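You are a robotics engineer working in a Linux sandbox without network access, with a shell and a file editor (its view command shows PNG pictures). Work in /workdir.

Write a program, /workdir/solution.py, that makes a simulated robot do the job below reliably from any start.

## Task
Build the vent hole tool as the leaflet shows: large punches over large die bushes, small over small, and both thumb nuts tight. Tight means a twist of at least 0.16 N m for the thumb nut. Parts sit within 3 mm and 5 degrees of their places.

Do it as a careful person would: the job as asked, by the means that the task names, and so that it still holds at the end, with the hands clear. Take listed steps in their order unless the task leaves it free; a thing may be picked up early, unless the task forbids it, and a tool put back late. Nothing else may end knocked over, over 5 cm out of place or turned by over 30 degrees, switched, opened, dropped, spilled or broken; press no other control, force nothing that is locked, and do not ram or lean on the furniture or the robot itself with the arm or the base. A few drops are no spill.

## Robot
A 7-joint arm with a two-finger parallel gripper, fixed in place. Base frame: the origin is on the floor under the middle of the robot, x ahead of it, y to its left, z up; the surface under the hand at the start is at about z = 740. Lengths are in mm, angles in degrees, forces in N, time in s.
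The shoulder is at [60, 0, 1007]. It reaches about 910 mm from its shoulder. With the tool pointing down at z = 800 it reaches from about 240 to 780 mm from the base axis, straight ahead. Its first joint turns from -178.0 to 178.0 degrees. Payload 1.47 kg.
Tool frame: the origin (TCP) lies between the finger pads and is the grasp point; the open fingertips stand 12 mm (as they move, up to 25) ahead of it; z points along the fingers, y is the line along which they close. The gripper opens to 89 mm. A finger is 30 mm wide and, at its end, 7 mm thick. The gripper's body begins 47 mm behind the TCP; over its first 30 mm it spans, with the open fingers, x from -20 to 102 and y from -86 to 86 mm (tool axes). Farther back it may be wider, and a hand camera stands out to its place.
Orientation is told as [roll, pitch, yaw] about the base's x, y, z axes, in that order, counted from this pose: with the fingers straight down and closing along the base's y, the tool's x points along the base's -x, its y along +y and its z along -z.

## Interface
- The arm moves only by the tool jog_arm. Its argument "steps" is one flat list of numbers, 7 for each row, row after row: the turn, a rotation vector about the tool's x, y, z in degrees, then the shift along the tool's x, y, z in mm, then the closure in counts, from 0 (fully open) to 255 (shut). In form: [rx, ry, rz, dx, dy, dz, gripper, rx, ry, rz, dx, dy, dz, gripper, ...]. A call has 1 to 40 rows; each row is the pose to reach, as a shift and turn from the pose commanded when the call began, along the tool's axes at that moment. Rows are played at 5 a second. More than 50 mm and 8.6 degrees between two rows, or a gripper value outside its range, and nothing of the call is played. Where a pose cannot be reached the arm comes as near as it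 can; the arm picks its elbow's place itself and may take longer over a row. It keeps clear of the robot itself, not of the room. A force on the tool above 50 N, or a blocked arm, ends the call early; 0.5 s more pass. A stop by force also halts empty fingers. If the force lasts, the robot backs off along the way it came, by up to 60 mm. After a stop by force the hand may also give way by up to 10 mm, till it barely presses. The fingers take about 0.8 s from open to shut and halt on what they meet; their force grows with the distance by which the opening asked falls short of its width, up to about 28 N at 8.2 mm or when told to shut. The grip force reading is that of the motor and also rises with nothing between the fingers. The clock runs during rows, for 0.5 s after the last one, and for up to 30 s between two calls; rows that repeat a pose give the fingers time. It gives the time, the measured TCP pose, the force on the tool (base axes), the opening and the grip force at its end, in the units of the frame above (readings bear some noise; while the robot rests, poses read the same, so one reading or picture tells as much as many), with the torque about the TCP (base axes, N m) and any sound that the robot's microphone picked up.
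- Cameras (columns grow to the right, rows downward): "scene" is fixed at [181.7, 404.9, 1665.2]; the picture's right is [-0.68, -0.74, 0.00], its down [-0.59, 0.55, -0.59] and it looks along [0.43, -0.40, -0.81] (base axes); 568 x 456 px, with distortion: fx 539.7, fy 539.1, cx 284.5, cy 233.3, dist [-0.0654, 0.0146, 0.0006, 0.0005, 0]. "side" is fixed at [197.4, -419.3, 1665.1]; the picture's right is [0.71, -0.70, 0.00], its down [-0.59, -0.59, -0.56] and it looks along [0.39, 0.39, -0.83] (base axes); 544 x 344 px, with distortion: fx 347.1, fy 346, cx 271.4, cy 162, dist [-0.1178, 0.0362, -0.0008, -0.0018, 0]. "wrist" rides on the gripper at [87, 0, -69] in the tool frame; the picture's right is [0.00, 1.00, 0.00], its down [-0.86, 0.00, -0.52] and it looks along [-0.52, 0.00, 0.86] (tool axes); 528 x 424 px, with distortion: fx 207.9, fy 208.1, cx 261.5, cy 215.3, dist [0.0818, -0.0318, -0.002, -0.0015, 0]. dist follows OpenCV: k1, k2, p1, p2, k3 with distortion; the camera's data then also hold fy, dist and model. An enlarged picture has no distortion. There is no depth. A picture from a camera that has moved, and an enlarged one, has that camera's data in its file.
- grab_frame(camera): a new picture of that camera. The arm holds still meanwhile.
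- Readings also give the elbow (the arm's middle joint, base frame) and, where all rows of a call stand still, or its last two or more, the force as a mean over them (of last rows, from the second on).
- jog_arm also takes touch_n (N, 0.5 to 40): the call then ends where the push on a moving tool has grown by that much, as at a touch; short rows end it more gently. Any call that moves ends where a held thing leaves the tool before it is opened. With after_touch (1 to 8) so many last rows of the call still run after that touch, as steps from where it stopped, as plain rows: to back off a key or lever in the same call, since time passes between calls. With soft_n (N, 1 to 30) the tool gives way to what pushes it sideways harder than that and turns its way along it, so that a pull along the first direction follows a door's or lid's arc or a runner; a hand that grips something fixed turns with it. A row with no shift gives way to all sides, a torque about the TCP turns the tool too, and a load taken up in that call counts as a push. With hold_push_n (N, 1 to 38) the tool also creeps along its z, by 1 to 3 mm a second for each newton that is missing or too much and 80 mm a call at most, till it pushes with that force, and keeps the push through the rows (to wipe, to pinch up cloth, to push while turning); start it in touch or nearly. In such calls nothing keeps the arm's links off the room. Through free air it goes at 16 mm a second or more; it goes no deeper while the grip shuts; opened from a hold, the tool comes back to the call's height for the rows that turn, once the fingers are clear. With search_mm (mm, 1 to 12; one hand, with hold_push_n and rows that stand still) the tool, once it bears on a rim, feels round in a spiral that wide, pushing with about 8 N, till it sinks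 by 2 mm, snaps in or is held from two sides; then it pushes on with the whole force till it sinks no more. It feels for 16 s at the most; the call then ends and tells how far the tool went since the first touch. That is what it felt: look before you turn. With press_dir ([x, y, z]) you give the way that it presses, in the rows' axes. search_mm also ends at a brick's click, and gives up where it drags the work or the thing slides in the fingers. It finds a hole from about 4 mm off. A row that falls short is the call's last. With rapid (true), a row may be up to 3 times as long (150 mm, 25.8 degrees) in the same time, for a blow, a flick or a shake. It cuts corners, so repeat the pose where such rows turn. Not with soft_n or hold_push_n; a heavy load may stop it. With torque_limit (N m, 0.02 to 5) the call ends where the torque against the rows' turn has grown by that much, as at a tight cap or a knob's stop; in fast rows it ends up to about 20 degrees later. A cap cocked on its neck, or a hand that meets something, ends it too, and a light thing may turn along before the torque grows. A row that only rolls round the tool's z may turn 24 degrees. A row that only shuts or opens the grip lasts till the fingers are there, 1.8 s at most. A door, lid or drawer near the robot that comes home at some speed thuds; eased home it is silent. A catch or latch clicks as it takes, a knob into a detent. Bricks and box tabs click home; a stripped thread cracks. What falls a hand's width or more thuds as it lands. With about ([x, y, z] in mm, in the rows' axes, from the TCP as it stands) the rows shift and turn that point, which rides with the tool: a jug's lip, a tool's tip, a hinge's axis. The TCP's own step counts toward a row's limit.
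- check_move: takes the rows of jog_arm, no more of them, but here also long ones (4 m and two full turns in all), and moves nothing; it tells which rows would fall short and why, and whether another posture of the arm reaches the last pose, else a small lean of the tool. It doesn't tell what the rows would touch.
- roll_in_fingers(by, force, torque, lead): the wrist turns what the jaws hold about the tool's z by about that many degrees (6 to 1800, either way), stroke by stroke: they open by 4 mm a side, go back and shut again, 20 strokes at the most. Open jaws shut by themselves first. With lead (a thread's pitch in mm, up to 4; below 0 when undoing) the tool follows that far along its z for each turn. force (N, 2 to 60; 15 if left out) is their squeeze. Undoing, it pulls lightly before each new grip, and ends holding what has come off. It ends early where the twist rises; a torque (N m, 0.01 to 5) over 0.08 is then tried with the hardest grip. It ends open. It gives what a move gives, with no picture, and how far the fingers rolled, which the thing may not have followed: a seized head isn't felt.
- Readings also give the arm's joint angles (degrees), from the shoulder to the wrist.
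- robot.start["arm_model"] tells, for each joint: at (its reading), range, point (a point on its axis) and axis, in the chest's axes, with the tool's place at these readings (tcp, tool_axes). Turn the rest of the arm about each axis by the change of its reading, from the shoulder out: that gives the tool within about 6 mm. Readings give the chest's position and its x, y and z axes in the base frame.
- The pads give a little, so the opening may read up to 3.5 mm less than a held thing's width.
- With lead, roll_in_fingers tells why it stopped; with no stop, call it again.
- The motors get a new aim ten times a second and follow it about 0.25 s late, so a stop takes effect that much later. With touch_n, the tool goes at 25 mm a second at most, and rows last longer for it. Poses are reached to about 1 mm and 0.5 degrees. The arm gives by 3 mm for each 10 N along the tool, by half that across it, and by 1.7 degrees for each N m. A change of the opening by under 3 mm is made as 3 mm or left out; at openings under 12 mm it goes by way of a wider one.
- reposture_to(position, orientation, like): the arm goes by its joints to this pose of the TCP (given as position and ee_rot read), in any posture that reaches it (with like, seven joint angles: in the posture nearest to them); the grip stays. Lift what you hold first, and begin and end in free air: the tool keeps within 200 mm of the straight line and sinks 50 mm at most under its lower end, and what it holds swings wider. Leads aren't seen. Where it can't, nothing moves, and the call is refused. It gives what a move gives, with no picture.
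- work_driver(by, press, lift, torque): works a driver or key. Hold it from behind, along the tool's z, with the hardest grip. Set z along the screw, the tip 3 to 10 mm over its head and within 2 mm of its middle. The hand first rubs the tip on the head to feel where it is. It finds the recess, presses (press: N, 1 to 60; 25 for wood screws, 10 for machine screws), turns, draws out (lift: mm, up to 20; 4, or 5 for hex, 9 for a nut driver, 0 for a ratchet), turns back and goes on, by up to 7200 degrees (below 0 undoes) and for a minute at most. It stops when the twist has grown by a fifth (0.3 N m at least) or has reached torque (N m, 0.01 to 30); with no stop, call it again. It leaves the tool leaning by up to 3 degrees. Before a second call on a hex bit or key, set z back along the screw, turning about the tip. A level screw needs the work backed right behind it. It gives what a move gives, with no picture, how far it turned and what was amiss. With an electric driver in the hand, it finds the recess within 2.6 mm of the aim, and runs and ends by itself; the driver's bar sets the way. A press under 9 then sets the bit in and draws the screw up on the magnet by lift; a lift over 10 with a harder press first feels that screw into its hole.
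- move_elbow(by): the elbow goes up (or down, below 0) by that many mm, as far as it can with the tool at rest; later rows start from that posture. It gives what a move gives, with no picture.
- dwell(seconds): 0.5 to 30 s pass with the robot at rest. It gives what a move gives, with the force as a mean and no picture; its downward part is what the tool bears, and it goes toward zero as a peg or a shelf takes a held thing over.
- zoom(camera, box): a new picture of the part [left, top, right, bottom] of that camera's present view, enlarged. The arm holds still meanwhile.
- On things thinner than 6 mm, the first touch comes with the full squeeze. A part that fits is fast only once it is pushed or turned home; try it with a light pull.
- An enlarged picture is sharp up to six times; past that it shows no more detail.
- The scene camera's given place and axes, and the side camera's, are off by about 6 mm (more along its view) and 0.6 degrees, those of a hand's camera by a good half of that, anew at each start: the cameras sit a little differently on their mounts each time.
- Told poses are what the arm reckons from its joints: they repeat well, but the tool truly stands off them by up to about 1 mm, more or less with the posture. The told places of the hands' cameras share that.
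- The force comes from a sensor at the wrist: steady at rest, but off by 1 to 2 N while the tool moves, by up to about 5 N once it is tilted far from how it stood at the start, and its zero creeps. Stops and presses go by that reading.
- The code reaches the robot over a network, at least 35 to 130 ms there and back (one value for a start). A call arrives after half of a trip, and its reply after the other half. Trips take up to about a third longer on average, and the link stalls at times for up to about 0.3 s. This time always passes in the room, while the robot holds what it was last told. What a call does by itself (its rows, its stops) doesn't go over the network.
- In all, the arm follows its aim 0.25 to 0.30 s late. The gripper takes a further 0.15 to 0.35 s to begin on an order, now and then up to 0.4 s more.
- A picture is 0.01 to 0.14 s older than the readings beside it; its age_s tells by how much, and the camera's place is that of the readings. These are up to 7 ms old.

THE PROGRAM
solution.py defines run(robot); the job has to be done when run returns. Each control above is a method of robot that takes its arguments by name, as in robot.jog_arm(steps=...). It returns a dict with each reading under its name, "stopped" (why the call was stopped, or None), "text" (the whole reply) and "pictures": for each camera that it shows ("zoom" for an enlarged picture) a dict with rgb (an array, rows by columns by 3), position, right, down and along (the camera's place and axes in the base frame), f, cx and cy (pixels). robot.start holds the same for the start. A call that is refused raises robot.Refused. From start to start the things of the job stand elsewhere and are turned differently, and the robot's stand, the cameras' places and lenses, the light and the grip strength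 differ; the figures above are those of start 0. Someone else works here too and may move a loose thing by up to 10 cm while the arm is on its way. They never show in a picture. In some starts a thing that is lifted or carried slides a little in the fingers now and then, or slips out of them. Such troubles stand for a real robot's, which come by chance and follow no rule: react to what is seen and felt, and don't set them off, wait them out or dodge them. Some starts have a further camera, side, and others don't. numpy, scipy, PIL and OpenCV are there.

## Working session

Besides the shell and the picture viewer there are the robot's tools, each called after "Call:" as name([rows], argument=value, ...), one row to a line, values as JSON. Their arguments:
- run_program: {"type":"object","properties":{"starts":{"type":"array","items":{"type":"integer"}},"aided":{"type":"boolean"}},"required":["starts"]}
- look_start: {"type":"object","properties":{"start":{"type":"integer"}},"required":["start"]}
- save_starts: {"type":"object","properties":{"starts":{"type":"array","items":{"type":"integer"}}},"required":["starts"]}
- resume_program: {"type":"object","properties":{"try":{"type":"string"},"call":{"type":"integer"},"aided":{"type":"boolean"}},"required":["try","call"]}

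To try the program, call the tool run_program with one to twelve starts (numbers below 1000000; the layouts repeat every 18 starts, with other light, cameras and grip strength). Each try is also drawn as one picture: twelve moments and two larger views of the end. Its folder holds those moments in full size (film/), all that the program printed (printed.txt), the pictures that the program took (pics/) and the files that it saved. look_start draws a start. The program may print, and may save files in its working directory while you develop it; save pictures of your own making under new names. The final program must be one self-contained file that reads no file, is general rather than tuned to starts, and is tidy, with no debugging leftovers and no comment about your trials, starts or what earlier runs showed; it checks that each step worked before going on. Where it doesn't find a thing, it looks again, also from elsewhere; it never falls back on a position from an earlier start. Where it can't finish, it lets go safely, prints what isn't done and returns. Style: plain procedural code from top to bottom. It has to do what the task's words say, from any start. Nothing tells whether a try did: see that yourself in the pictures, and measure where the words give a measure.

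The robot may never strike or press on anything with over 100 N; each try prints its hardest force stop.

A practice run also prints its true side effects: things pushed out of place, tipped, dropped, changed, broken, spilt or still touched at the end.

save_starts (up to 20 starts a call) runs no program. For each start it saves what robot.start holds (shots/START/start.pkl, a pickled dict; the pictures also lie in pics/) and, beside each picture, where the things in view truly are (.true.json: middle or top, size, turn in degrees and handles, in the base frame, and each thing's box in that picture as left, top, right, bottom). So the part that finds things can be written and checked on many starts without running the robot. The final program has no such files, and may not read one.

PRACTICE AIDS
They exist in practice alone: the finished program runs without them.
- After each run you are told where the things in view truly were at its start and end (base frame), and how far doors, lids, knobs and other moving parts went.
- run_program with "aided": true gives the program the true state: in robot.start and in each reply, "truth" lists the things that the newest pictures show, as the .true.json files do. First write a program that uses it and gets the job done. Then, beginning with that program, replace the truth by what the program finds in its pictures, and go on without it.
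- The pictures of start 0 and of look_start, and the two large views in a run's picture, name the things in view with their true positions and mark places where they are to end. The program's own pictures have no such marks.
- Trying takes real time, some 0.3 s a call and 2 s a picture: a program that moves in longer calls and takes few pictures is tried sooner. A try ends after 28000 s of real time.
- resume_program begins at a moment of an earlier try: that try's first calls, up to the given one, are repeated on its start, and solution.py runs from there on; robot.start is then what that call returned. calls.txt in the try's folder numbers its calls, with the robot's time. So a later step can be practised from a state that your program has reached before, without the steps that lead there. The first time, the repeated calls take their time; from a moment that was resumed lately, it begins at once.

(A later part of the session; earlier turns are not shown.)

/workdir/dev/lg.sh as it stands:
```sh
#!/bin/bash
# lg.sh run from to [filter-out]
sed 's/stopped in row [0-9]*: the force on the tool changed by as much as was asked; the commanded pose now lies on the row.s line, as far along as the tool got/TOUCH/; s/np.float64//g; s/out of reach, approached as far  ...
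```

Call:
run_program(starts=[36,37,38,39,40,41,42,43,44,45,46,47])

```text
start 36: the program ran to its end; ended at 1351 s after 698 calls; force stops 0; side effects: none; picture: runs/021_start36/film.png
truly, at the start (base frame, mm): large die bush middle [786.0, 241.0, 751.0], turned 44.0 degrees; large spring sleeve middle [774.0, -383.0, 751.0], turned 3.0 degrees; large punch middle [821.0, -256.0, 760.0], turned 44.0 degrees; small die bush middle [632.0, 170.0, 751.0], turned -53.0 degrees; small spring sleeve middle [673.0, -30.0, 751.0], turned -71.0 degrees; small punch middle [775.0, 17.0, 760.0], turned -143.0 degrees; large die bush middle [691.0, 165.0, 751.0], turned -173.0 degrees; large spring sleeve middle [480.0, -144.0, 751.0], turned 90.0 degrees; large punch middle [670.0, -294.0, 760.0], turned -79.0 degrees; small die bush middle [496.0, 174.0, 751.0], turned -178.0 degrees; small spring sleeve middle [520.0, -239.0, 751.0], turned 44.0 degrees; small punch middle [510.0, -421.0, 760.0], turned 151.0 degrees; punch guide middle [639.0, 308.0, 746.0], turned -90.0 degrees; striker bar middle [726.0, 326.0, 745.0], turned -84.0 degrees; brass spacer middle [790.0, 110.0, 747.0], turned 129.0 degrees; buffer ring middle [696.0, -119.0, 744.0], turned -151.0 degrees
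truly, at the end (base frame, mm): large die bush middle [610.0, 100.0, 761.0], turned -64.0 degrees; large spring sleeve middle [610.0, 35.0, 796.0], turned 100.0 degrees; large punch middle [610.0, 100.0, 796.0], turned 123.0 degrees; small spring sleeve middle [610.0, 66.0, 796.0], turned 179.0 degrees; small punch middle [610.0, 66.0, 796.0], turned 148.0 degrees; large die bush middle [611.0, 34.0, 761.0], turned -127.0 degrees; large spring sleeve middle [610.0, 100.0, 796.0], turned 41.0 degrees; large punch middle [611.0, 34.0, 796.0], turned 7.0 degrees; small die bush middle [610.0, 66.0, 761.0], turned 56.0 degrees; small spring sleeve middle [610.0, 0.0, 796.0], turned 131.0 degrees; small punch middle [610.0, 0.0, 796.0], turned -114.0 degrees; punch guide middle [610.0, 50.0, 782.0], turned -90.0 degrees; striker bar middle [610.0, 50.0, 822.0], turned -90.0 degrees; brass spacer middle [610.0, -34.0, 769.0], turned 117.0 degrees; buffer ring middle [610.0, -34.0, 831.0], turned -144.0 degrees; brass spacer middle [610.0, 134.0, 769.0], turned -59.0 degrees
mem 548 built 20 surveys 5 t 1351.3

start 37: the program ran to its end; ended at 1343 s after 616 calls; force stops 0; side effects: none; picture: runs/021_start37/film.png
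truly, at the start (base frame, mm): large die bush middle [672.0, -47.0, 751.0], turned 34.0 degrees; large spring sleeve middle [412.0, -220.0, 751.0], turned 116.0 degrees; large punch middle [551.0, -299.0, 760.0], turned 79.0 degrees; small die bush middle [723.0, -57.0, 751.0], turned 70.0 degrees; small spring sleeve middle [486.0, -278.0, 751.0], turned 163.0 degrees; small punch middle [368.0, -463.0, 760.0], turned 154.0 degrees; large die bush middle [422.0, 377.0, 751.0], turned 160.0 degrees; large spring sleeve middle [540.0, -340.0, 751.0], turned 176.0 degrees; large punch middle [678.0, -140.0, 760.0], turned 149.0 degrees; small die bush middle [568.0, 384.0, 751.0], turned 119.0 degrees; small spring sleeve middle [617.0, -239.0, 751.0], turned 57.0 degrees; small punch middle [673.0, -194.0, 760.0], turned -33.0 degrees; punch guide middle [443.0, 182.0, 746.0], turned -157.0 degrees; striker bar middle [641.0, 187.0, 745.0], turned -85.0 degrees; brass spacer middle [755.0, -4.0, 747.0], turned -137.0 degrees; buffer ring middle [635.0, 11.0, 744.0], turned 48.0 degrees
truly, at the end (base frame, mm): large die bush middle [560.0, -66.0, 761.0], turned -22.0 degrees; large spring sleeve middle [561.0, -66.0, 796.0], turned 73.0 degrees; large punch middle [561.0, -66.0, 796.0], turned 50.0 degrees; small die bush middle [559.0, -100.0, 761.0], turned 163.0 degrees; small spring sleeve middle [561.0, -34.0, 796.0], turned -74.0 degrees; small punch middle [561.0, -100.0, 796.0], turned -97.0 degrees; large die bush middle [560.0, 0.0, 761.0], turned 23.0 degrees; large spring sleeve middle [560.0, 0.0, 796.0], turned 159.0 degrees; large punch middle [560.0, 0.0, 796.0], turned 102.0 degrees; small die bush middle [560.0, -35.0, 761.0], turned -8.0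 degrees; small punch middle [561.0, -34.0, 796.0], turned -91.0 degrees; punch guide middle [560.0, -50.0, 782.0], turned -90.0 degrees; striker bar middle [560.0, -50.0, 822.0], turned -90.0 degrees; brass spacer middle [560.0, -134.0, 769.0], turned -94.0 degrees; buffer ring middle [560.0, 34.0, 831.0], turned 53.0 degrees; brass spacer middle [560.0, 34.0, 769.0], turned -13.0 degrees
mem 545 built 20 surveys 4 t 1342.5

start 38: the program ran to its end; ended at 1439 s after 754 calls; force stops 0; side effects: none; picture: runs/021_start38/film.png
truly, at the start (base frame, mm): large die bush middle [763.0, 277.0, 751.0], turned 41.0 degrees; large spring sleeve middle [493.0, -98.0, 751.0], turned -160.0 degrees; large punch middle [560.0, -109.0, 760.0], turned -172.0 degrees; small die bush middle [523.0, 128.0, 751.0], turned 48.0 degrees; small spring sleeve middle [431.0, -426.0, 751.0], turned -70.0 degrees; small punch middle [749.0, -262.0, 760.0], turned 119.0 degrees; large die bush middle [513.0, 169.0, 751.0], turned -53.0 degrees; large spring sleeve middle [682.0, -164.0, 751.0], turned 153.0 degrees; large punch middle [784.0, -377.0, 760.0], turned 32.0 degrees; small die bush middle [474.0, 102.0, 751.0], turned 87.0 degrees; small spring sleeve middle [477.0, -179.0, 751.0], turned -106.0 degrees; small punch middle [657.0, -321.0, 760.0], turned -130.0 degrees; punch guide middle [623.0, 219.0, 746.0], turned -93.0 degrees; striker bar middle [714.0, 70.0, 745.0], turned 101.0 degrees; brass spacer middle [658.0, -237.0, 747.0], turned -69.0 degrees; buffer ring middle [662.0, -119.0, 744.0], turned 161.0 degrees
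truly, at the end (base frame, mm): large die bush middle [610.0, -51.0, 761.0], turned -71.0 degrees; large spring sleeve middle [610.0, -50.0, 796.0], turned 138.0 degrees; large punch middle [610.0, -50.0, 796.0], turned 140.0 degrees; small die bush middle [610.0, -84.0, 761.0], turned -49.0 degrees; small spring sleeve middle [611.0, -150.0, 796.0], turned 39.0 degrees; small punch middle [611.0, -150.0, 796.0], turned 87.0 degrees; large die bush middle [610.0, -116.0, 761.0], turned -168.0 degrees; large spring sleeve middle [611.0, -116.0, 796.0], turned 84.0 degrees; large punch middle [611.0, -116.0, 796.0], turned 0.0 degrees; small die bush middle [610.0, -150.0, 761.0], turned 155.0 degrees; small spring sleeve middle [610.0, -84.0, 796.0], turned 7.0 degrees; small punch middle [610.0, -84.0, 796.0], turned 61.0 degrees; punch guide middle [610.0, -100.0, 782.0], turned -90.0 degrees; striker bar middle [610.0, -100.0, 822.0], turned 90.0 degrees; brass spacer middle [610.0, -184.0, 769.0], turned -68.0 degrees; buffer ring middle [610.0, -184.0, 831.0], turned 166.0 degrees
mem 540 built 20 surveys 5 t 1439.4

start 39: the program ran to its end; ended at 1152 s after 598 calls; force stops 0; side effects: none; picture: runs/021_start39/film.png
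truly, at the start (base frame, mm): large die bush middle [740.0, 177.0, 751.0], turned 74.0 degrees; large spring sleeve middle [671.0, 17.0, 751.0], turned -25.0 degrees; large punch middle [682.0, 164.0, 760.0], turned 126.0 degrees; small die bush middle [584.0, 219.0, 751.0], turned 42.0 degrees; small spring sleeve middle [490.0, -391.0, 751.0], turned -91.0 degrees; small punch middle [505.0, -170.0, 760.0], turned -133.0 degrees; large die bush middle [692.0, 111.0, 751.0], turned -81.0 degrees; large spring sleeve middle [602.0, -183.0, 751.0], turned 97.0 degrees; large punch middle [642.0, -39.0, 760.0], turned -35.0 degrees; small die bush middle [828.0, 286.0, 751.0], turned -27.0 degrees; small spring sleeve middle [620.0, -126.0, 751.0], turned 80.0 degrees; small punch middle [558.0, -148.0, 760.0], turned 104.0 degrees; punch guide middle [471.0, -25.0, 746.0], turned 109.0 degrees; striker bar middle [503.0, 272.0, 745.0], turned -79.0 degrees; brass spacer middle [670.0, 395.0, 747.0], turned 41.0 degrees; buffer ring middle [436.0, 144.0, 744.0], turned 0.0 degrees
truly, at the end (base frame, mm): large die bush middle [560.0, 49.0, 761.0], turned -31.0 degrees; large spring sleeve middle [560.0, -16.0, 796.0], turned -94.0 degrees; large punch middle [561.0, 50.0, 796.0], turned 51.0 degrees; small die bush middle [560.0, -50.0, 761.0], turned 105.0 degrees; small spring sleeve middle [560.0, 15.0, 796.0], turned -139.0 degrees; small punch middle [560.0, -51.0, 796.0], turned -53.0 degrees; large die bush middle [561.0, -16.0, 761.0], turned -156.0 degrees; large spring sleeve middle [560.0, 50.0, 796.0], turned 48.0 degrees; large punch middle [561.0, -16.0, 796.0], turned -91.0 degrees; small die bush middle [560.0, 16.0, 761.0], turned -146.0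 degrees; small spring sleeve middle [560.0, -51.0, 796.0], turned 160.0 degrees; small punch middle [560.0, 15.0, 796.0], turned -142.0 degrees; punch guide middle [560.0, -1.0, 782.0], turned -90.0 degrees; striker bar middle [560.0, 0.0, 822.0], turned -90.0 degrees; brass spacer middle [560.0, 84.0, 769.0], turned 8.0 degrees; buffer ring middle [560.0, 84.0, 831.0], turned -15.0 degrees
mem 328 built 20 surveys 3 t 1151.7

start 40: the program ran to its end; ended at 1078 s after 561 calls; force stops 0; side effects: none; picture: runs/021_start40/film.png
truly, at the start (base frame, mm): large die bush middle [637.0, -12.0, 751.0], turned -79.0 degrees; large spring sleeve middle [574.0, -178.0, 751.0], turned -166.0 degrees; large punch middle [466.0, 46.0, 760.0], turned -124.0 degrees; small die bush middle [488.0, 193.0, 751.0], turned -179.0 degrees; small spring sleeve middle [698.0, 60.0, 751.0], turned -19.0 degrees; small punch middle [666.0, -219.0, 760.0], turned 23.0 degrees; large die bush middle [617.0, 305.0, 751.0], turned 74.0 degrees; large spring sleeve middle [503.0, -160.0, 751.0], turned -149.0 degrees; large punch middle [745.0, -52.0, 760.0], turned 168.0 degrees; small die bush middle [447.0, 186.0, 751.0], turned -10.0 degrees; small spring sleeve middle [508.0, -281.0, 751.0], turned -95.0 degrees; small punch middle [747.0, -176.0, 760.0], turned -87.0 degrees; punch guide middle [641.0, 158.0, 746.0], turned -96.0 degrees; striker bar middle [356.0, 197.0, 745.0], turned 87.0 degrees; brass spacer middle [744.0, 109.0, 747.0], turned -9.0 degrees; buffer ring middle [725.0, 165.0, 744.0], turned -169.0 degrees
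truly, at the end (base frame, mm): large die bush middle [560.0, 50.0, 761.0], turned -167.0 degrees; large spring sleeve middle [560.0, -16.0, 796.0], turned 143.0 degrees; large punch middle [560.0, -16.0, 796.0], turned 169.0 degrees; small die bush middle [560.0, 16.0, 761.0], turned 63.0 degrees; small spring sleeve middle [560.0, -49.0, 796.0], turned 43.0 degrees; small punch middle [560.0, 16.0, 796.0], turned 118.0 degrees; large die bush middle [560.0, -16.0, 761.0], turned -22.0 degrees; large spring sleeve middle [560.0, 50.0, 796.0], turned -13.0 degrees; large punch middle [560.0, 50.0, 796.0], turned 142.0 degrees; small die bush middle [560.0, -50.0, 761.0], turned 54.0 degrees; small spring sleeve middle [560.0, 16.0, 796.0], turned -162.0 degrees; small punch middle [560.0, -50.0, 796.0], turned -103.0 degrees; punch guide middle [560.0, 0.0, 782.0], turned -90.0 degrees; striker bar middle [560.0, -1.0, 822.0], turned -90.0 degrees; brass spacer middle [560.0, -84.0, 769.0], turned -63.0 degrees; buffer ring middle [560.0, 84.0, 831.0], turned 170.0 degrees
mem 322 built 20 surveys 4 t 1078.1

start 41: the program ran to its end; ended at 1447 s after 879 calls; force stops 0; side effects: none; picture: runs/021_start41/film.png
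truly, at the start (base frame, mm): large die bush middle [696.0, -141.0, 751.0], turned -76.0 degrees; large spring sleeve middle [743.0, -340.0, 751.0], turned 141.0 degrees; large punch middle [604.0, -150.0, 760.0], turned 123.0 degrees; small die bush middle [396.0, 52.0, 751.0], turned -90.0 degrees; small spring sleeve middle [583.0, -192.0, 751.0], turned -62.0 degrees; small punch middle [654.0, -83.0, 760.0], turned 174.0 degrees; large die bush middle [486.0, -109.0, 751.0], turned -72.0 degrees; large spring sleeve middle [581.0, -553.0, 751.0], turned 142.0 degrees; large punch middle [525.0, -184.0, 760.0], turned 0.0 degrees; small die bush middle [430.0, 179.0, 751.0], turned 177.0 degrees; small spring sleeve middle [633.0, -199.0, 751.0], turned 143.0 degrees; small punch middle [440.0, -456.0, 760.0], turned 152.0 degrees; punch guide middle [580.0, 298.0, 746.0], turned 85.0 degrees; striker bar middle [699.0, 71.0, 745.0], turned -92.0 degrees; brass spacer middle [364.0, 157.0, 747.0], turned 147.0 degrees; buffer ring middle [427.0, -102.0, 744.0], turned 2.0 degrees
truly, at the end (base frame, mm): large die bush middle [560.0, -66.0, 761.0], turned -123.0 degrees; large spring sleeve middle [560.0, 0.0, 796.0], turned 92.0 degrees; large punch middle [615.0, -167.0, 748.0], turned 69.0 degrees; small die bush middle [560.0, -100.0, 761.0], turned -9.0 degrees; small spring sleeve middle [560.0, -34.0, 796.0], turned -94.0 degrees; small punch middle [561.0, -100.0, 796.0], turned -119.0 degrees; large die bush middle [560.0, 0.0, 761.0], turned -170.0 degrees; large spring sleeve middle [560.0, -67.0, 796.0], turned 122.0 degrees; large punch middle [561.0, -67.0, 796.0], turned -61.0 degrees; small die bush middle [560.0, -34.0, 761.0], turned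 60.0 degrees; small spring sleeve middle [560.0, -100.0, 796.0], turned 103.0 degrees; small punch middle [631.0, 17.0, 746.0], turned -69.0 degrees; punch guide middle [560.0, -50.0, 782.0], turned -90.0 degrees; striker bar middle [634.0, 121.0, 745.0], turned -18.0 degrees; brass spacer middle [560.0, 34.0, 769.0], turned 122.0 degrees; buffer ring middle [427.0, -102.0, 744.0], turned 2.0 degrees
Not done: small punch, large punch, striker bar, buffer ring, buffer ring, thumb nut, thumb nut
mem 543 built 13 surveys 7 t 1447.0

start 42: the program ran to its end; ended at 1332 s after 705 calls; force stops 0; side effects: none; picture: runs/021_start42/film.png
truly, at the start (base frame, mm): large die bush middle [415.0, 306.0, 751.0], turned 28.0 degrees; large spring sleeve middle [762.0, -235.0, 751.0], turned -3.0 degrees; large punch middle [501.0, -272.0, 760.0], turned -67.0 degrees; small die bush middle [485.0, 541.0, 751.0], turned -63.0 degrees; small spring sleeve middle [630.0, 148.0, 751.0], turned 73.0 degrees; small punch middle [541.0, -171.0, 760.0], turned 0.0 degrees; large die bush middle [505.0, 208.0, 751.0], turned -155.0 degrees; large spring sleeve middle [605.0, -93.0, 751.0], turned -137.0 degrees; large punch middle [546.0, -342.0, 760.0], turned -125.0 degrees; small die bush middle [549.0, 278.0, 751.0], turned -157.0 degrees; small spring sleeve middle [553.0, -86.0, 751.0], turned -160.0 degrees; small punch middle [801.0, -280.0, 760.0], turned 144.0 degrees; punch guide middle [574.0, 425.0, 746.0], turned -78.0 degrees; striker bar middle [733.0, 442.0, 745.0], turned -81.0 degrees; brass spacer middle [627.0, -33.0, 747.0], turned 18.0 degrees; buffer ring middle [491.0, -58.0, 744.0], turned -93.0 degrees
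truly, at the end (base frame, mm): large die bush middle [560.0, 150.0, 761.0], turned -102.0 degrees; large spring sleeve middle [559.0, 150.0, 796.0], turned -68.0 degrees; large punch middle [559.0, 150.0, 796.0], turned -98.0 degrees; small die bush middle [560.0, 50.0, 761.0], turned -25.0 degrees; small spring sleeve middle [560.0, 117.0, 796.0], turned -15.0 degrees; small punch middle [560.0, 51.0, 796.0], turned 80.0 degrees; large die bush middle [560.0, 84.0, 761.0], turned -85.0 degrees; large spring sleeve middle [559.0, 84.0, 796.0], turned -61.0 degrees; large punch middle [560.0, 84.0, 796.0], turned -33.0 degrees; small die bush middle [560.0, 116.0, 761.0], turned 84.0 degrees; small spring sleeve middle [560.0, 51.0, 796.0], turned -90.0 degrees; small punch middle [560.0, 116.0, 796.0], turned -107.0 degrees; punch guide middle [560.0, 100.0, 782.0], turned -90.0 degrees; striker bar middle [560.0, 100.0, 822.0], turned -90.0 degrees; brass spacer middle [560.0, 184.0, 769.0], turned 47.0 degrees; buffer ring middle [560.0, 184.0, 831.0], turned -63.0 degrees
mem 550 built 20 surveys 5 t 1331.7

start 43: the program ran to its end; ended at 1353 s after 709 calls; force stops 0; side effects: none; picture: runs/021_start43/film.png
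truly, at the start (base frame, mm): large die bush middle [621.0, 188.0, 751.0], turned 0.0 degrees; large spring sleeve middle [442.0, 43.0, 751.0], turned 127.0 degrees; large punch middle [504.0, -315.0, 760.0], turned 68.0 degrees; small die bush middle [614.0, 300.0, 751.0], turned -42.0 degrees; small spring sleeve middle [399.0, -3.0, 751.0], turned -74.0 degrees; small punch middle [623.0, -248.0, 760.0], turned -50.0 degrees; large die bush middle [555.0, 54.0, 751.0], turned -128.0 degrees; large spring sleeve middle [557.0, -392.0, 751.0], turned -64.0 degrees; large punch middle [498.0, -161.0, 760.0], turned -113.0 degrees; small die bush middle [482.0, 38.0, 751.0], turned -179.0 degrees; small spring sleeve middle [725.0, -50.0, 751.0], turned 16.0 degrees; small punch middle [690.0, -52.0, 760.0], turned 163.0 degrees; punch guide middle [470.0, 449.0, 746.0], turned -75.0 degrees; striker bar middle [697.0, 363.0, 745.0], turned 108.0 degrees; brass spacer middle [551.0, 4.0, 747.0], turned -78.0 degrees; buffer ring middle [533.0, 200.0, 744.0], turned 110.0 degrees
truly, at the end (base frame, mm): large die bush middle [610.0, 33.0, 761.0], turned -3.0 degrees; large spring sleeve middle [610.0, 34.0, 796.0], turned 52.0 degrees; large punch middle [610.0, 33.0, 796.0], turned 163.0 degrees; small die bush middle [610.0, 0.0, 761.0], turned 19.0 degrees; small spring sleeve middle [610.0, 65.0, 796.0], turned -163.0 degrees; small punch middle [610.0, 0.0, 796.0], turned 34.0 degrees; large die bush middle [610.0, 100.0, 761.0], turned 142.0 degrees; large spring sleeve middle [610.0, 100.0, 796.0], turned -107.0 degrees; large punch middle [610.0, 100.0, 796.0], turned -152.0 degrees; small die bush middle [611.0, 66.0, 761.0], turned 90.0 degrees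; small spring sleeve middle [610.0, -1.0, 796.0], turned 88.0 degrees; small punch middle [610.0, 65.0, 796.0], turned -117.0 degrees; punch guide middle [610.0, 50.0, 782.0], turned -90.0 degrees; striker bar middle [610.0, 50.0, 822.0], turned 90.0 degrees; brass spacer middle [610.0, 134.0, 769.0], turned -55.0 degrees; buffer ring middle [610.0, 134.0, 831.0], turned 39.0 degrees
mem 551 built 20 surveys 5 t 1353.2

start 44: the program ran to its end; ended at 1096 s after 554 calls; force stops 0; side effects: none; picture: runs/021_start44/film.png
truly, at the start (base frame, mm): large die bush middle [507.0, 307.0, 751.0], turned 175.0 degrees; large spring sleeve middle [443.0, 152.0, 751.0], turned -40.0 degrees; large punch middle [635.0, 306.0, 760.0], turned -151.0 degrees; small die bush middle [645.0, 398.0, 751.0], turned 178.0 degrees; small spring sleeve middle [631.0, 196.0, 751.0], turned -150.0 degrees; small punch middle [687.0, 308.0, 760.0], turned 40.0 degrees; large die bush middle [725.0, 547.0, 751.0], turned -171.0 degrees; large spring sleeve middle [770.0, 40.0, 751.0], turned 20.0 degrees; large punch middle [729.0, -24.0, 760.0], turned -102.0 degrees; small die bush middle [528.0, 732.0, 751.0], turned -155.0 degrees; small spring sleeve middle [495.0, 33.0, 751.0], turned -30.0 degrees; small punch middle [536.0, 8.0, 760.0], turned -117.0 degrees; punch guide middle [456.0, 534.0, 746.0], turned -102.0 degrees; striker bar middle [602.0, 605.0, 745.0], turned -90.0 degrees; brass spacer middle [616.0, 116.0, 747.0], turned 14.0 degrees; buffer ring middle [658.0, 239.0, 744.0], turned -73.0 degrees
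truly, at the end (base frame, mm): large die bush middle [560.0, 284.0, 761.0], turned -99.0 degrees; large spring sleeve middle [560.0, 283.0, 796.0], turned 5.0 degrees; large punch middle [560.0, 284.0, 796.0], turned -120.0 degrees; small die bush middle [560.0, 316.0, 761.0], turned -101.0 degrees; small spring sleeve middle [561.0, 250.0, 796.0], turned -86.0 degrees; small punch middle [561.0, 316.0, 796.0], turned 88.0 degrees; large die bush middle [560.0, 350.0, 761.0], turned 67.0 degrees; large spring sleeve middle [560.0, 350.0, 796.0], turned -58.0 degrees; large punch middle [561.0, 350.0, 796.0], turned -48.0 degrees; small spring sleeve middle [560.0, 316.0, 796.0], turned 55.0 degrees; small punch middle [560.0, 250.0, 796.0], turned -58.0 degrees; punch guide middle [560.0, 300.0, 782.0], turned -90.0 degrees; striker bar middle [560.0, 300.0, 822.0], turned -90.0 degrees; brass spacer middle [560.0, 216.0, 769.0], turned 18.0 degrees; buffer ring middle [560.0, 216.0, 831.0], turned -73.0 degrees; brass spacer middle [560.0, 384.0, 769.0], turned 178.0 degrees
mem 531 built 20 surveys 2 t 1096.0

start 45: the program ran to its end; ended at 1210 s after 853 calls; force stops 0; side effects: none; picture: runs/021_start45/film.png
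truly, at the start (base frame, mm): large die bush middle [594.0, 20.0, 751.0], turned -65.0 degrees; large spring sleeve middle [627.0, 157.0, 751.0], turned 114.0 degrees; large punch middle [388.0, -253.0, 760.0], turned -167.0 degrees; small die bush middle [405.0, 264.0, 751.0], turned -145.0 degrees; small spring sleeve middle [794.0, -118.0, 751.0], turned -132.0 degrees; small punch middle [489.0, -270.0, 760.0], turned -117.0 degrees; large die bush middle [426.0, 580.0, 751.0], turned 149.0 degrees; large spring sleeve middle [556.0, 62.0, 751.0], turned 90.0 degrees; large punch middle [677.0, 194.0, 760.0], turned 149.0 degrees; small die bush middle [484.0, 421.0, 751.0], turned -146.0 degrees; small spring sleeve middle [524.0, -71.0, 751.0], turned 64.0 degrees; small punch middle [515.0, 59.0, 760.0], turned -167.0 degrees; punch guide middle [589.0, 553.0, 746.0], turned -76.0 degrees; striker bar middle [725.0, 462.0, 745.0], turned -76.0 degrees; brass spacer middle [438.0, 196.0, 747.0], turned -11.0 degrees; buffer ring middle [808.0, -72.0, 744.0], turned 41.0 degrees
truly, at the end (base frame, mm): large die bush middle [560.0, 250.0, 761.0], turned -159.0 degrees; large spring sleeve middle [560.0, 183.0, 796.0], turned 179.0 degrees; small die bush middle [560.0, 216.0, 761.0], turned 96.0 degrees; small spring sleeve middle [559.0, 215.0, 796.0], turned -33.0 degrees; small punch middle [559.0, 149.0, 796.0], turned -32.0 degrees; large die bush middle [560.0, 184.0, 761.0], turned 159.0 degrees; large spring sleeve middle [559.0, 250.0, 796.0], turned 99.0 degrees; large punch middle [559.0, 250.0, 796.0], turned 72.0 degrees; small die bush middle [560.0, 149.0, 761.0], turned -100.0 degrees; small spring sleeve middle [559.0, 149.0, 796.0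], turned 139.0 degrees; small punch middle [560.0, 215.0, 796.0], turned -99.0 degrees; punch guide middle [560.0, 200.0, 782.0], turned -90.0 degrees; striker bar middle [560.0, 200.0, 822.0], turned 90.0 degrees; brass spacer middle [560.0, 284.0, 769.0], turned -1.0 degrees; buffer ring middle [560.0, 116.0, 831.0], turned 56.0 degrees; brass spacer middle [560.0, 116.0, 769.0], turned 118.0 degrees
Not done: buffer ring, thumb nut, thumb nut
mem 555 built 17 surveys 7 t 1209.6

start 46: the program ran to its end; ended at 1081 s after 812 calls; force stops 0; side effects: none; picture: runs/021_start46/film.png
truly, at the start (base frame, mm): large die bush middle [614.0, 277.0, 751.0], turned -95.0 degrees; large spring sleeve middle [574.0, -102.0, 751.0], turned -14.0 degrees; large punch middle [552.0, 2.0, 760.0], turned 113.0 degrees; small die bush middle [348.0, 589.0, 751.0], turned 115.0 degrees; small spring sleeve middle [629.0, 176.0, 751.0], turned -42.0 degrees; small punch middle [672.0, 5.0, 760.0], turned 173.0 degrees; large die bush middle [615.0, 604.0, 751.0], turned -143.0 degrees; large spring sleeve middle [521.0, -214.0, 751.0], turned -161.0 degrees; large punch middle [563.0, -222.0, 760.0], turned -147.0 degrees; small die bush middle [475.0, 408.0, 751.0], turned 17.0 degrees; small spring sleeve middle [556.0, 39.0, 751.0], turned 3.0 degrees; small punch middle [529.0, -112.0, 760.0], turned 3.0 degrees; punch guide middle [609.0, 465.0, 746.0], turned -98.0 degrees; striker bar middle [718.0, 434.0, 745.0], turned -114.0 degrees; brass spacer middle [375.0, 531.0, 747.0], turned -156.0 degrees; buffer ring middle [495.0, -75.0, 744.0], turned -103.0 degrees
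truly, at the end (base frame, mm): large die bush middle [560.0, 184.0, 761.0], turned -39.0 degrees; large spring sleeve middle [561.0, 184.0, 796.0], turned 55.0 degrees; large punch middle [560.0, 249.0, 796.0], turned 54.0 degrees; small die bush middle [560.0, 216.0, 761.0], turned -32.0 degrees; small spring sleeve middle [560.0, 150.0, 796.0], turned 0.0 degrees; small punch middle [560.0, 216.0, 796.0], turned -114.0 degrees; large die bush middle [560.0, 250.0, 761.0], turned 80.0 degrees; large spring sleeve middle [560.0, 249.0, 796.0], turned 156.0 degrees; large punch middle [560.0, 184.0, 796.0], turned -64.0 degrees; small die bush middle [560.0, 150.0, 761.0], turned 56.0 degrees; small spring sleeve middle [560.0, 216.0, 796.0], turned 35.0 degrees; small punch middle [560.0, 150.0, 796.0], turned 76.0 degrees; punch guide middle [560.0, 200.0, 782.0], turned -90.0 degrees; striker bar middle [532.0, 343.0, 745.0], turned -150.0 degrees; brass spacer middle [560.0, 284.0, 769.0], turned 172.0 degrees; buffer ring middle [495.0, -75.0, 744.0], turned -103.0 degrees
Not done: striker bar, buffer ring, buffer ring, thumb nut, thumb nut
mem 322 built 15 surveys 6 t 1081.3

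start 47: the program ran to its end; ended at 1354 s after 824 calls; force stops 0; side effects: none; picture: runs/021_start47/film.png
truly, at the start (base frame, mm): large die bush middle [500.0, 378.0, 751.0], turned 171.0 degrees; large spring sleeve middle [710.0, -1.0, 751.0], turned 164.0 degrees; large punch middle [519.0, -112.0, 760.0], turned 99.0 degrees; small die bush middle [554.0, 28.0, 751.0], turned 157.0 degrees; small spring sleeve middle [741.0, -55.0, 751.0], turned 160.0 degrees; small punch middle [805.0, -163.0, 760.0], turned 20.0 degrees; large die bush middle [762.0, 171.0, 751.0], turned 129.0 degrees; large spring sleeve middle [785.0, -53.0, 751.0], turned 10.0 degrees; large punch middle [565.0, -375.0, 760.0], turned -164.0 degrees; small die bush middle [638.0, 168.0, 751.0], turned -65.0 degrees; small spring sleeve middle [616.0, -101.0, 751.0], turned -57.0 degrees; small punch middle [709.0, 46.0, 760.0], turned 98.0 degrees; punch guide middle [576.0, 432.0, 746.0], turned 86.0 degrees; striker bar middle [799.0, 397.0, 745.0], turned -75.0 degrees; brass spacer middle [601.0, 242.0, 747.0], turned 95.0 degrees; buffer ring middle [664.0, 57.0, 744.0], turned 154.0 degrees
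truly, at the end (base frame, mm): large die bush middle [610.0, 99.0, 761.0], turned -72.0 degrees; large spring sleeve middle [695.0, 183.0, 751.0], turned -180.0 degrees; large punch middle [519.0, -112.0, 760.0], turned 99.0 degrees; small die bush middle [611.0, 0.0, 761.0], turned -124.0 degrees; small spring sleeve middle [741.0, -55.0, 751.0], turned 160.0 degrees; small punch middle [805.0, -163.0, 760.0], turned 20.0 degrees; large die bush middle [611.0, 34.0, 761.0], turned 57.0 degrees; large spring sleeve middle [785.0, -53.0, 751.0], turned 10.0 degrees; large punch middle [565.0, -375.0, 760.0], turned -164.0 degrees; small die bush middle [610.0, 66.0, 761.0], turned 95.0 degrees; small spring sleeve middle [610.0, -156.0, 751.0], turned -145.0 degrees; small punch middle [706.0, 1.0, 760.0], turned 94.0 degrees; punch guide middle [576.0, 432.0, 746.0], turned 86.0 degrees; striker bar middle [799.0, 397.0, 745.0], turned -75.0 degrees; brass spacer middle [600.0, -14.0, 773.0], turned -41.0 degrees; buffer ring middle [711.0, 116.0, 744.0], turned 165.0 degrees
Not done: brass spacer, brass spacer, punch guide, small spring sleeve, large spring sleeve, small spring sleeve, large spring sleeve, small punch, large punch, small punch, large punch, striker bar, buffer ring, buffer ring, thumb nut, thumb nut
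mem 547 built 4 surveys 10 t 1353.8
```

```bash
cd /workdir; for n in 41 45 46 47; do echo == $n; grep -h "INJECT\|left the tool\|FALL" runs/021_start$n/dbg.txt | cut -c1-110; done; echo; grep -v "oblong\|stock\|seated\|upright" runs/021_start46/dbg.txt | tail -n 42 | cut -c1-190
```

```text
== 41
 430.0 INJECT small punch 15/23 [558.9 -99.9 894.4]
 430.0  FALL [558.9 -99.9 894.4]
== 45
 262.5 INJECT punch guide 0/18 [518.8 474.9 887.1]
 262.5  FALL [518.8 474.9 887.1]
 364.9 INJECT large spring sleeve 0/18 [627.1 157.3 861.5]
 364.9  FALL [627.1 157.3 861.5]
 663.7 INJECT striker bar 3/17 [588.1 410.8 904.9]
 663.7  FALL [588.1 410.8 904.9]
 758.5    stop: stopped in row 1: the held thing left the tool; the commanded pose is now the measured one [ 0
 786.1    stop: stopped in row 2: the held thing left the tool; the commanded pose is now the measured one [ -
 786.1  FALL [316.2  54.8 781.5]
 838.2 INJECT buffer ring 8/13 [565.1 286.6 887.6]
 838.2  FALL [565.1 286.6 887.6]
== 46
 257.1 INJECT punch guide 8/17 [563.  214.3 905. ]
 257.1  FALL [563.  214.3 905. ]
 301.6    stop: stopped in row 5: the held thing left the tool; the commanded pose is now the measured one [21
 301.6    sound: None 0, 0.0, 0.0], [0.0, 1.0, 0.0], [0.0, 0.0, 1.0]] | heard: thud | stopped in row 5: the he
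 305.7  FALL [661.5 257.  980.5]
 697.6    stop: stopped in row 6: the held thing left the tool; the commanded pose is now the measured one [0.
 701.5  FALL [565.1 424.1 832.6]
 744.7 INJECT striker bar 7/18 [562.5 280.2 905.1]
 744.7  FALL [562.5 280.2 905.1]
== 47
  73.5 INJECT small die bush 9/20 [614.1   5.2 904.5]
  73.5  FALL [614.1   5.2 904.5]
 266.7    stop: stopped in row 5: the held thing left the tool; the commanded pose is now the measured one [73
 266.7  FALL [683.2  84.8 830.5]
 372.9    stop: stopped in row 13: the held thing left the tool; the commanded pose is now the measured one [-
 372.9    sound: None 0], [0.0001, 1.0, 0.0], [0.0, 0.0, 1.0]] | heard: thud, thud | stopped in row 13: the he
 372.9  FALL [594.8  80.4 905.4]
 588.0 INJECT brass spacer 11/18 [610.6 -35.3 904.9]
 588.0  FALL [610.6 -35.3 904.9]

 970.6 STEP 15 striker bar try 13 call 724
 978.9  look striker bar 531.6,343.2,740.0 y1109.9 s0.91 -> striker bar 531.4,342.9,740.0 y1289.9 s0.90 ['striker bar 531.4,342.9,740.0 y1109.9 s0.90']
 978.9  no grasp
 981.9  look buffer ring 384.2,118.0,740.0 y200.0 s1.00 -> buffer ring 383.7,117.3,740.0 y200.0 s0.85 ['large die bush 385.4,116.6,740.0 y200.0 s0.82']
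 985.3  grasp room 6.0 cost 0.0 turn 0 tilt 0 slide 0 z 2.0 True
 985.3  hover [-0.16 -0.42  0.  ] yaw 0.0 s0.77
 989.3  taken gap 22.9 force 1.8 err [0.15 0.66 0.15]
 989.3    in hand [-0.05] s0.58
 992.0  held [-0.23] s0.56 [-0.13  2.02] s0.66 gap 22.9 force 1.8
 995.6  set down buffer ring 412.4,128.3,740.0 y200.0 s0.00 [0.33 0.2  0.  ] tilt 0
 999.3 STEP 15 striker bar try 14 call 746
1002.4  look striker bar 531.4,342.9,740.0 y1289.9 s0.90 -> striker bar 531.8,342.6,740.0 y1289.8 s0.90 ['striker bar 531.8,342.6,740.0 y1469.8 s0.90']
1002.4  no grasp
1005.2  look buffer ring 412.4,128.3,740.0 y200.0 s1.00 -> buffer ring 412.9,128.4,740.0 y200.0 s0.86 ['large die bush 414.5,127.6,740.0 y200.0 s0.82']
1008.7  grasp room 6.0 cost 0.0 turn 0 tilt 0 slide 0 z 2.0 True
1008.7  hover [0.24 0.07 0.  ] yaw 0.0 s0.76
1012.9  taken gap 22.0 force 0.8 err [-0.15 -0.09  0.25]
1012.9    in hand [-0.04] s0.50
1015.6  held [-0.01] s0.47 [0.07 2.01] s0.59 gap 22.4 force 1.8
1015.6  SLID [0.07 2.01]
1016.6  held [-0.] s0.61 [0.   0.08] s0.61 gap 22.0 force 0.9
1020.2  set down buffer ring 406.1,99.2,740.0 y196.0 s0.00 [ 0.3  -0.09 -0.72] tilt -2
1023.8 STEP 15 striker bar try 15 call 768
1027.1  look striker bar 531.8,342.6,740.0 y1289.8 s0.90 -> striker bar 531.4,342.8,740.0 y1289.9 s0.91 ['striker bar 531.4,342.8,740.0 y1469.9 s0.91']
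1027.1  no grasp
1030.2  look buffer ring 406.1,99.2,740.0 y196.0 s1.00 -> buffer ring 406.3,99.1,740.0 y196.0 s0.86 ['large die bush 407.8,98.3,740.0 y196.0 s0.81']
1033.7  grasp room 6.0 cost 0.0 turn 0 tilt 0 slide 0 z 2.0 True
1033.7  hover [ 0.2  -0.27  0.  ] yaw 0.0 s0.78
1037.6  taken gap 22.9 force 0.6 err [ 0.22 -0.07  0.05]
1037.6    in hand [-0.12] s0.60
1040.3  held [-0.04] s0.50 [0.11 1.71] s0.60 gap 22.9 force 1.2
1044.1  set down buffer ring 377.2,91.0,740.0 y196.0 s0.00 [ 0.28 -0.85 -1.8 ] tilt 0
1047.8 STEP 15 striker bar try 16 call 788
1051.1  look striker bar 531.4,342.8,740.0 y1289.9 s0.91 -> striker bar 531.6,343.0,740.0 y1469.9 s0.90 ['striker bar 531.6,343.0,740.0 y1289.9 s0.90']
1051.1  no grasp
1055.3  look buffer ring 377.2,91.0,740.0 y196.0 s1.00 -> buffer ring 377.0,90.6,740.0 y196.0 s0.86 ['large die bush 378.2,89.3,740.0 y196.0 s0.83']
1059.4  grasp room 6.0 cost 0.0 turn 0 tilt 0 slide 0 z 2.0 True
1059.4  hover [ 0.35 -0.47  0.  ] yaw 0.0 s0.77
1063.6  taken gap 22.4 force 1.1 err [-0.34  0.06 -0.05]
1063.6    in hand [0.02] s0.58
1066.2  held [-0.47] s0.55 [-0.38  1.87] s0.65 gap 22.4 force 1.5
1069.8  set down buffer ring 409.3,87.1,740.0 y194.0 s0.00 [-0.18  0.09  0.2 ] tilt 0
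```

```bash
cd /workdir; W=200 dev/lg.sh 021_start41 420 1447 "oblong\|stock\|seated\|upright\|hover\|in hand\| held\|taken\|anyhow" | head -50; echo; W=200 dev/lg.sh 021_start45 835 960 "oblong\|stock\|seated\|upright\|in hand" | head -30
```

```text
 430.0 INJECT small punch 15/23 [558.9 -99.9 894.4]
 430.0  FALL [558.9 -99.9 894.4]
 430.0 STEP 11 small punch try 2 call 291
 463.8 seek small spring sleeve []
 463.8 seek large punch [' 615.5,-166.0,740.0 y312.0 P84 s0.58', ' 630.5,18.5,740.0 y24.0 P84 s0.48', ' 641.0,-260.5,740.0 y96.0 P84 s0.30', ' 724.9,609.7,740.0 y0.0 s0.40']
 478.0  look large punch 615.5,-166.0,740.0 y312.0 P84 s0.58 -> small punch 615.5,-165.5,740.0 y308.0 P84 s0.73 ['large punch 616.0,-165.0,740.0 y308.0 P84 s0.71']
 482.3  look large punch 630.5,18.5,740.0 y24.0 P84 s0.48 -> large punch 629.5,19.5,740.0 y20.0 P84 s0.51 ['large punch 629.5,19.5,740.0 y20.0 P84 s0.51']
 512.4  look small spring sleeve 562.6,-103.2,779.6 y136.5 P54 s0.37 -> small spring sleeve 562.9,-103.8,783.5 y-46.9 P74 s0.64 []
 512.4 STEP 7 small spring sleeve try 2 call 343
 530.7  look small spring sleeve 562.9,-103.8,783.5 y-46.9 P74 s0.64 -> small spring sleeve 562.1,-103.7,781.6 y-45.5 P69 s0.65 []
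 539.0  grasp room 4.1 cost 9.9 turn 124 tilt 0 slide 0 z 52.1 False
 549.4  SLID [5.8  2.95]
 554.1  set down small spring sleeve 462.8,-42.3,740.0 y204.0 P90 s0.00 [ 0.34 -0.46  0.18] tilt 20
 557.8 STEP 7 small spring sleeve try 3 call 367
 560.5  look small spring sleeve 462.8,-42.3,740.0 y204.0 P90 s1.00 -> small spring sleeve 460.8,-43.8,740.0 y24.0 P90 s0.67 []
 564.0  grasp room 6.0 cost 6.2 turn 30 tilt 0 slide 0 z 1.7 False
 576.3  set down small spring sleeve 465.0,0.0,740.0 y150.0 P90 s0.00 [ 0.74  0.15 -0.1 ] tilt 0
 580.0 STEP 7 small spring sleeve try 4 call 383
 582.9  look small spring sleeve 465.0,0.0,740.0 y150.0 P90 s1.00 -> small spring sleeve 465.5,-0.5,740.0 y148.0 P90 s0.69 []
 589.4  grasp room 6.0 cost 1.0 turn 147 tilt -34 slide 16 z 1.7 False
 599.7  SLID [-3.18]
 604.6  set down small spring sleeve 449.8,13.6,740.0 y242.0 s0.00 [ 0.61 -0.08 -0.59] tilt 56
 608.3 STEP 7 small spring sleeve try 5 call 401
 612.0  look small spring sleeve 449.8,13.6,740.0 y242.0 s1.00 -> small spring sleeve 450.1,12.2,740.0 y242.0 s0.95 []
 614.8  grasp room 6.0 cost 0.0 turn -8 tilt 0 slide 0 z 8.0 True
 627.6   lined up [0.83 0.78 3.  ] yaw 0 0.0 j3 47
 629.4   down 0 [1.09 0.38 2.4 ] [-0.5, 0.0, -0.2]
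 631.1   down 1 [1.03 0.48 2.  ] [0.0, 0.6, 0.1]
 634.5   down 2 [1.59 1.58 2.5 ] [0.0, 0.4, -0.1]
 638.0   down 3 [ 1.35 -0.78 -0.2 ] [-0.3, 0.1, 3.2]
 641.7 STEP 11 small punch try 3 call 427
 646.4  look small punch 653.2,-82.7,740.0 y0.0 s0.61 -> small punch 652.9,-82.2,740.0 y0.0 s0.93 ['large punch 651.6,-84.0,740.0 y0.0 s0.35']
 650.0  grasp room 6.0 cost 0.0 turn 0 tilt 0 slide 0 z 32.5 True
 660.6   lined up [ 0.22 -0.05  3.2 ] yaw -30 0.0 j3 42
 666.6   down 0 [0.72 0.25 0.1 ] [-0.3, 0.2, 0.2]
 670.5 STEP 12 large punch try 1 call 446
 674.7  look large punch 525.0,-183.5,740.0 y0.0 s0.66 -> large punch 524.4,-183.0,740.0 y0.0 s0.83 ['small punch 526.7,-183.4,740.0 y0.0 s0.41']
 678.4  grasp room 6.0 cost 0.1 turn 22 tilt 0 slide 0 z 32.5 True
 690.6   lined up [0.14 0.47 3.2 ] yaw -150 0.0 j3 41
 696.2   down 0 [ 0.84  0.47 -0.3 ] [-1.3, 0.8, 4.0]
 700.5 STEP 13 small punch try 1 call 465
 703.5  look small punch 615.5,-165.5,740.0 y308.0 P84 s0.73 -> small punch 615.5,-165.5,740.0 y308.0 P84 s0.71 ['small punch 615.5,-165.5,740.0 y308.0 P84 s0.71']
 709.2  grasp room 6.0 cost 6.4 turn -35 tilt 0 slide 0 z 1.7 False
 713.9  missed, gap 17.7
 717.9 STEP 13 small punch try 2 call 475
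 742.4 seek large punch [' 615.5,-166.0,740.0 y300.0 P84 s0.58', ' 629.0,18.5,740.0 y24.0 P84 s0.45', ' 783.5,-293.5,740.0 y168.0 P84 s0.33', ' 887.0,-368.5,740.0 y336.0 P84 s0.38']
 753.5  look large punch 615.5,-166.0,740.0 y300.0 P84 s0.58 -> small punch 616.0,-166.0,740.0 y308.0 P84 s0.71 ['large punch 616.5,-165.5,740.0 y308.0 P84 s0.69']
 757.3  look large punch 629.0,18.5,740.0 y24.0 P84 s0.45 -> large punch 629.5,19.5,740.0 y20.0 P84 s0.51 ['large punch 629.5,19.5,740.0 y20.0 P84 s0.51']
 757.3 STEP 13 small punch try 3 call 508
 761.3  look small punch 616.0,-166.0,740.0 y308.0 P84 s0.71 -> small punch 616.0,-166.0,740.0 y308.0 P84 s0.71 ['large punch 616.0,-165.5,740.0 y308.0 P84 s0.69']

 838.2    sound: None  the tool's z of: [210.0, -180.0] | chest position: [0.0, 0.0, 1006.9] | chest axes: [[1.0, 0.0, 0.0], [0.0, 1.0, 0.0], [0.0, 0.0, 1.0]] | heard: thud, thud
 838.2 INJECT buffer ring 8/13 [565.1 286.6 887.6]
 838.2  FALL [565.1 286.6 887.6]
 838.2 STEP 17 buffer ring try 4 call 588
 856.3 seek buffer ring [' 801.5,408.5,740.0 y108.0 P90 s0.38', ' 386.0,-287.5,740.0 y168.0 P90 s0.39', ' 464.0,-427.0,740.0 y84.0 P90 s0.38', ' 369.5,-425.5,740.0 y84.0 P90 s0.37']
 870.9  look buffer ring 801.5,408.5,740.0 y108.0 P90 s0.38 -> buffer ring 805.0,406.0,740.0 y92.0 P90 s0.54 ['large die bush 803.0,399.0,740.0 y176.0 P90 s0.42']
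 870.9 STEP 17 buffer ring try 5 call 616
 874.2  look buffer ring 805.0,406.0,740.0 y92.0 P90 s0.54 -> buffer ring 804.5,406.0,740.0 y92.0 P90 s0.54 ['large die bush 803.0,399.0,740.0 y176.0 P90 s0.41']
 874.2  no grasp
 879.6  collar -0.00
 879.6  look thumb nut 713.3,53.5,740.0 y0.0 s0.93 -> thumb nut 713.9,53.8,740.0 y0.0 s0.97 ['large spring sleeve 712.6,50.7,740.0 y0.0 s0.17']
 883.5  grasp room 6.0 cost 0.0 turn 0 tilt 0 slide 0 z 3.0 True
 883.5  hover [0.43 0.33 0.  ] yaw 0.0 s0.81
 888.4  taken gap 30.0 force 28.1 err [ 0.3   0.13 -0.45]
 891.5  held [-0.01] s0.85 [-0.01  0.06] s0.85 gap 30.0 force 27.5
 895.4  set down thumb nut 713.6,91.9,740.0 y188.0 s0.00 [ 0.52 -0.27  0.1 ] tilt -0
 899.6 STEP 17 buffer ring try 6 call 635
 903.1  look buffer ring 804.5,406.0,740.0 y92.0 P90 s0.54 -> buffer ring 805.0,406.0,740.0 y92.0 P90 s0.54 ['large die bush 803.0,399.0,740.0 y176.0 P90 s0.41']
 903.1  no grasp
 908.2  collar -0.00
 908.2  look thumb nut 713.6,91.9,740.0 y188.0 s1.00 -> thumb nut 713.5,91.3,740.0 y188.0 s0.97 ['large spring sleeve 711.4,89.3,740.0 y188.0 s0.17']
 911.3  grasp room 6.0 cost 0.0 turn 0 tilt 0 slide 0 z 3.0 True
 911.3  hover [0.54 0.38 0.  ] yaw 0.0 s0.80
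 916.1  taken gap 30.0 force 27.6 err [ 0.03 -0.38 -0.25]
 918.9  held [-0.01] s0.80 [-0.01 -0.03] s0.80 gap 30.0 force 28.1
 922.8  set down thumb nut 683.9,87.7,740.0 y188.0 s0.00 [ 0.09 -0.11 -0.4 ] tilt 0
 926.5 STEP 17 buffer ring try 7 call 655
 930.1  look buffer ring 805.0,406.0,740.0 y92.0 P90 s0.54 -> buffer ring 805.0,406.0,740.0 y92.0 P90 s0.54 ['large die bush 803.0,399.0,740.0 y176.0 P90 s0.41']
 930.1  no grasp
 935.7  collar -0.00
```

```bash
cd /workdir; W=190 dev/lg.sh 021_start47 585 900 "oblong\|stock\|seated\|upright\|in hand\|hover" | head -36
```

```text
 588.0 INJECT brass spacer 11/18 [610.6 -35.3 904.9]
 588.0  FALL [610.6 -35.3 904.9]
 588.0 STEP 4 brass spacer try 2 call 421
 605.0 seek brass spacer []
 628.6 anyhow 60 ['brass spacer 599.8,-15.1,762.0 y-130.5 P26 s0.81', 'brass spacer 605.7,-11.1,780.8 y-39.1 P79 s0.36']
 643.2  look brass spacer 599.8,-15.1,762.0 y-130.5 P26 s0.81 -> brass spacer 599.7,-15.4,761.9 y-131.1 P34 s0.84 ['large spring sleeve 600.9,-14.2,755.8 y-133.0 P31 s0.59']
 643.2 STEP 4 brass spacer try 3 call 459
 669.3  look brass spacer 599.7,-15.4,761.9 y-131.1 P34 s0.84 -> brass spacer 599.8,-15.1,762.0 y-131.2 P33 s0.84 ['large spring sleeve 601.0,-13.9,755.7 y-133.1 P31 s0.59']
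 669.3  no grasp
 682.4  look small spring sleeve 615.9,-100.5,740.0 y0.0 s0.91 -> small spring sleeve 615.7,-101.1,740.0 y0.0 s0.95 []
 687.8  grasp room 6.0 cost 0.5 turn 82 tilt 0 slide 0 z 8.0 True
 692.5  taken gap 15.8 force 27.7 err [0.31 0.37 0.09]
 697.8  held [-0.01] s0.66 [-0.04  0.12] s0.66 gap 15.8 force 27.9
 701.5  set down small spring sleeve 613.1,-137.9,740.0 y166.0 s0.00 [ 0.71 -0.02  0.1 ] tilt -0
 705.2 STEP 4 brass spacer try 4 call 485
 716.0  look brass spacer 599.8,-15.1,762.0 y-131.2 P33 s0.84 -> brass spacer 599.7,-15.0,762.9 y-131.2 P34 s0.85 ['large spring sleeve 601.1,-13.3,756.4 y-131.7 P34 s0.57']
 732.2  grasp room 1.9 cost 9.8 turn -63 tilt 0 slide 8 z 33.9 False
 735.4  touched on the way down [0.63 0.06 4.12] [0.2, 0.5, 1.2]
 736.9 STEP 4 brass spacer try 5 call 497
 755.3 seek brass spacer [' 270.5,366.5,740.0 y0.0 P90 s0.32', ' 263.0,-307.0,740.0 y12.0 P90 s0.31', ' 264.5,396.5,740.0 y84.0 P90 s0.31']
 769.8  look brass spacer 270.5,366.5,740.0 y0.0 P90 s0.32 -> brass spacer 266.5,366.5,740.0 y0.0 P90 s0.45 ['large spring sleeve 262.5,366.0,740.0 y0.0 P90 s0.42']
 777.0  look brass spacer 263.0,-307.0,740.0 y12.0 P90 s0.31 -> brass spacer 256.5,-305.5,740.0 y0.0 P90 s0.38 ['thumb nut 256.0,-325.0,740.0 y0.0 P90 s0.36']
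 783.8  look brass spacer 264.5,396.5,740.0 y84.0 P90 s0.31 -> brass spacer 264.5,396.5,740.0 y84.0 P90 s0.00 []
 797.6 anyhow 60 ['brass spacer 599.8,-15.3,762.4 y-132.5 P27 s0.83', 'brass spacer 598.1,-19.2,787.4 y-49.5 P74 s0.37']
 817.1  look brass spacer 599.8,-15.3,762.4 y-132.5 P27 s0.83 -> brass spacer 599.5,-15.5,760.5 y-130.0 P33 s0.81 ['large spring sleeve 600.7,-14.2,754.2 y-132.3 P31 s0.57']
 817.1 STEP 4 brass spacer try 6 call 544
 837.6  look brass spacer 599.5,-15.5,760.5 y-130.0 P33 s0.81 -> brass spacer 599.5,-15.0,762.3 y-129.9 P33 s0.84 ['large spring sleeve 600.8,-13.8,756.3 y-132.2 P31 s0.59']
 837.6  no grasp
 850.5  look buffer ring 663.6,57.4,740.0 y0.0 s0.79 -> buffer ring 663.7,56.5,740.0 y0.0 s0.83 ['large die bush 664.8,56.8,740.0 y0.0 s0.65']
 854.4  grasp room 5.4 cost 1.2 turn -7 tilt 0 slide -3 z 2.0 True
 858.7  taken gap 22.1 force 2.6 err [ 0.11  0.56 -0.05]
 862.0  held [0.02] s0.50 [0.13 1.88] s0.58 gap 22.1 force 2.8
 865.7  set down buffer ring 710.0,114.6,740.0 y190.0 s0.00 [ 0.16  0.43 -0.1 ] tilt -0
 869.4 STEP 4 brass spacer try 7 call 567
 880.4  look brass spacer 599.5,-15.0,762.3 y-129.9 P33 s0.84 -> brass spacer 599.7,-15.0,762.7 y-130.2 P33 s0.84 ['large spring sleeve 601.0,-13.5,756.0 y-131.9 P32 s0.56']
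 897.8  grasp room 1.6 cost 9.8 turn -62 tilt 0 slide 8 z 33.6 False
```

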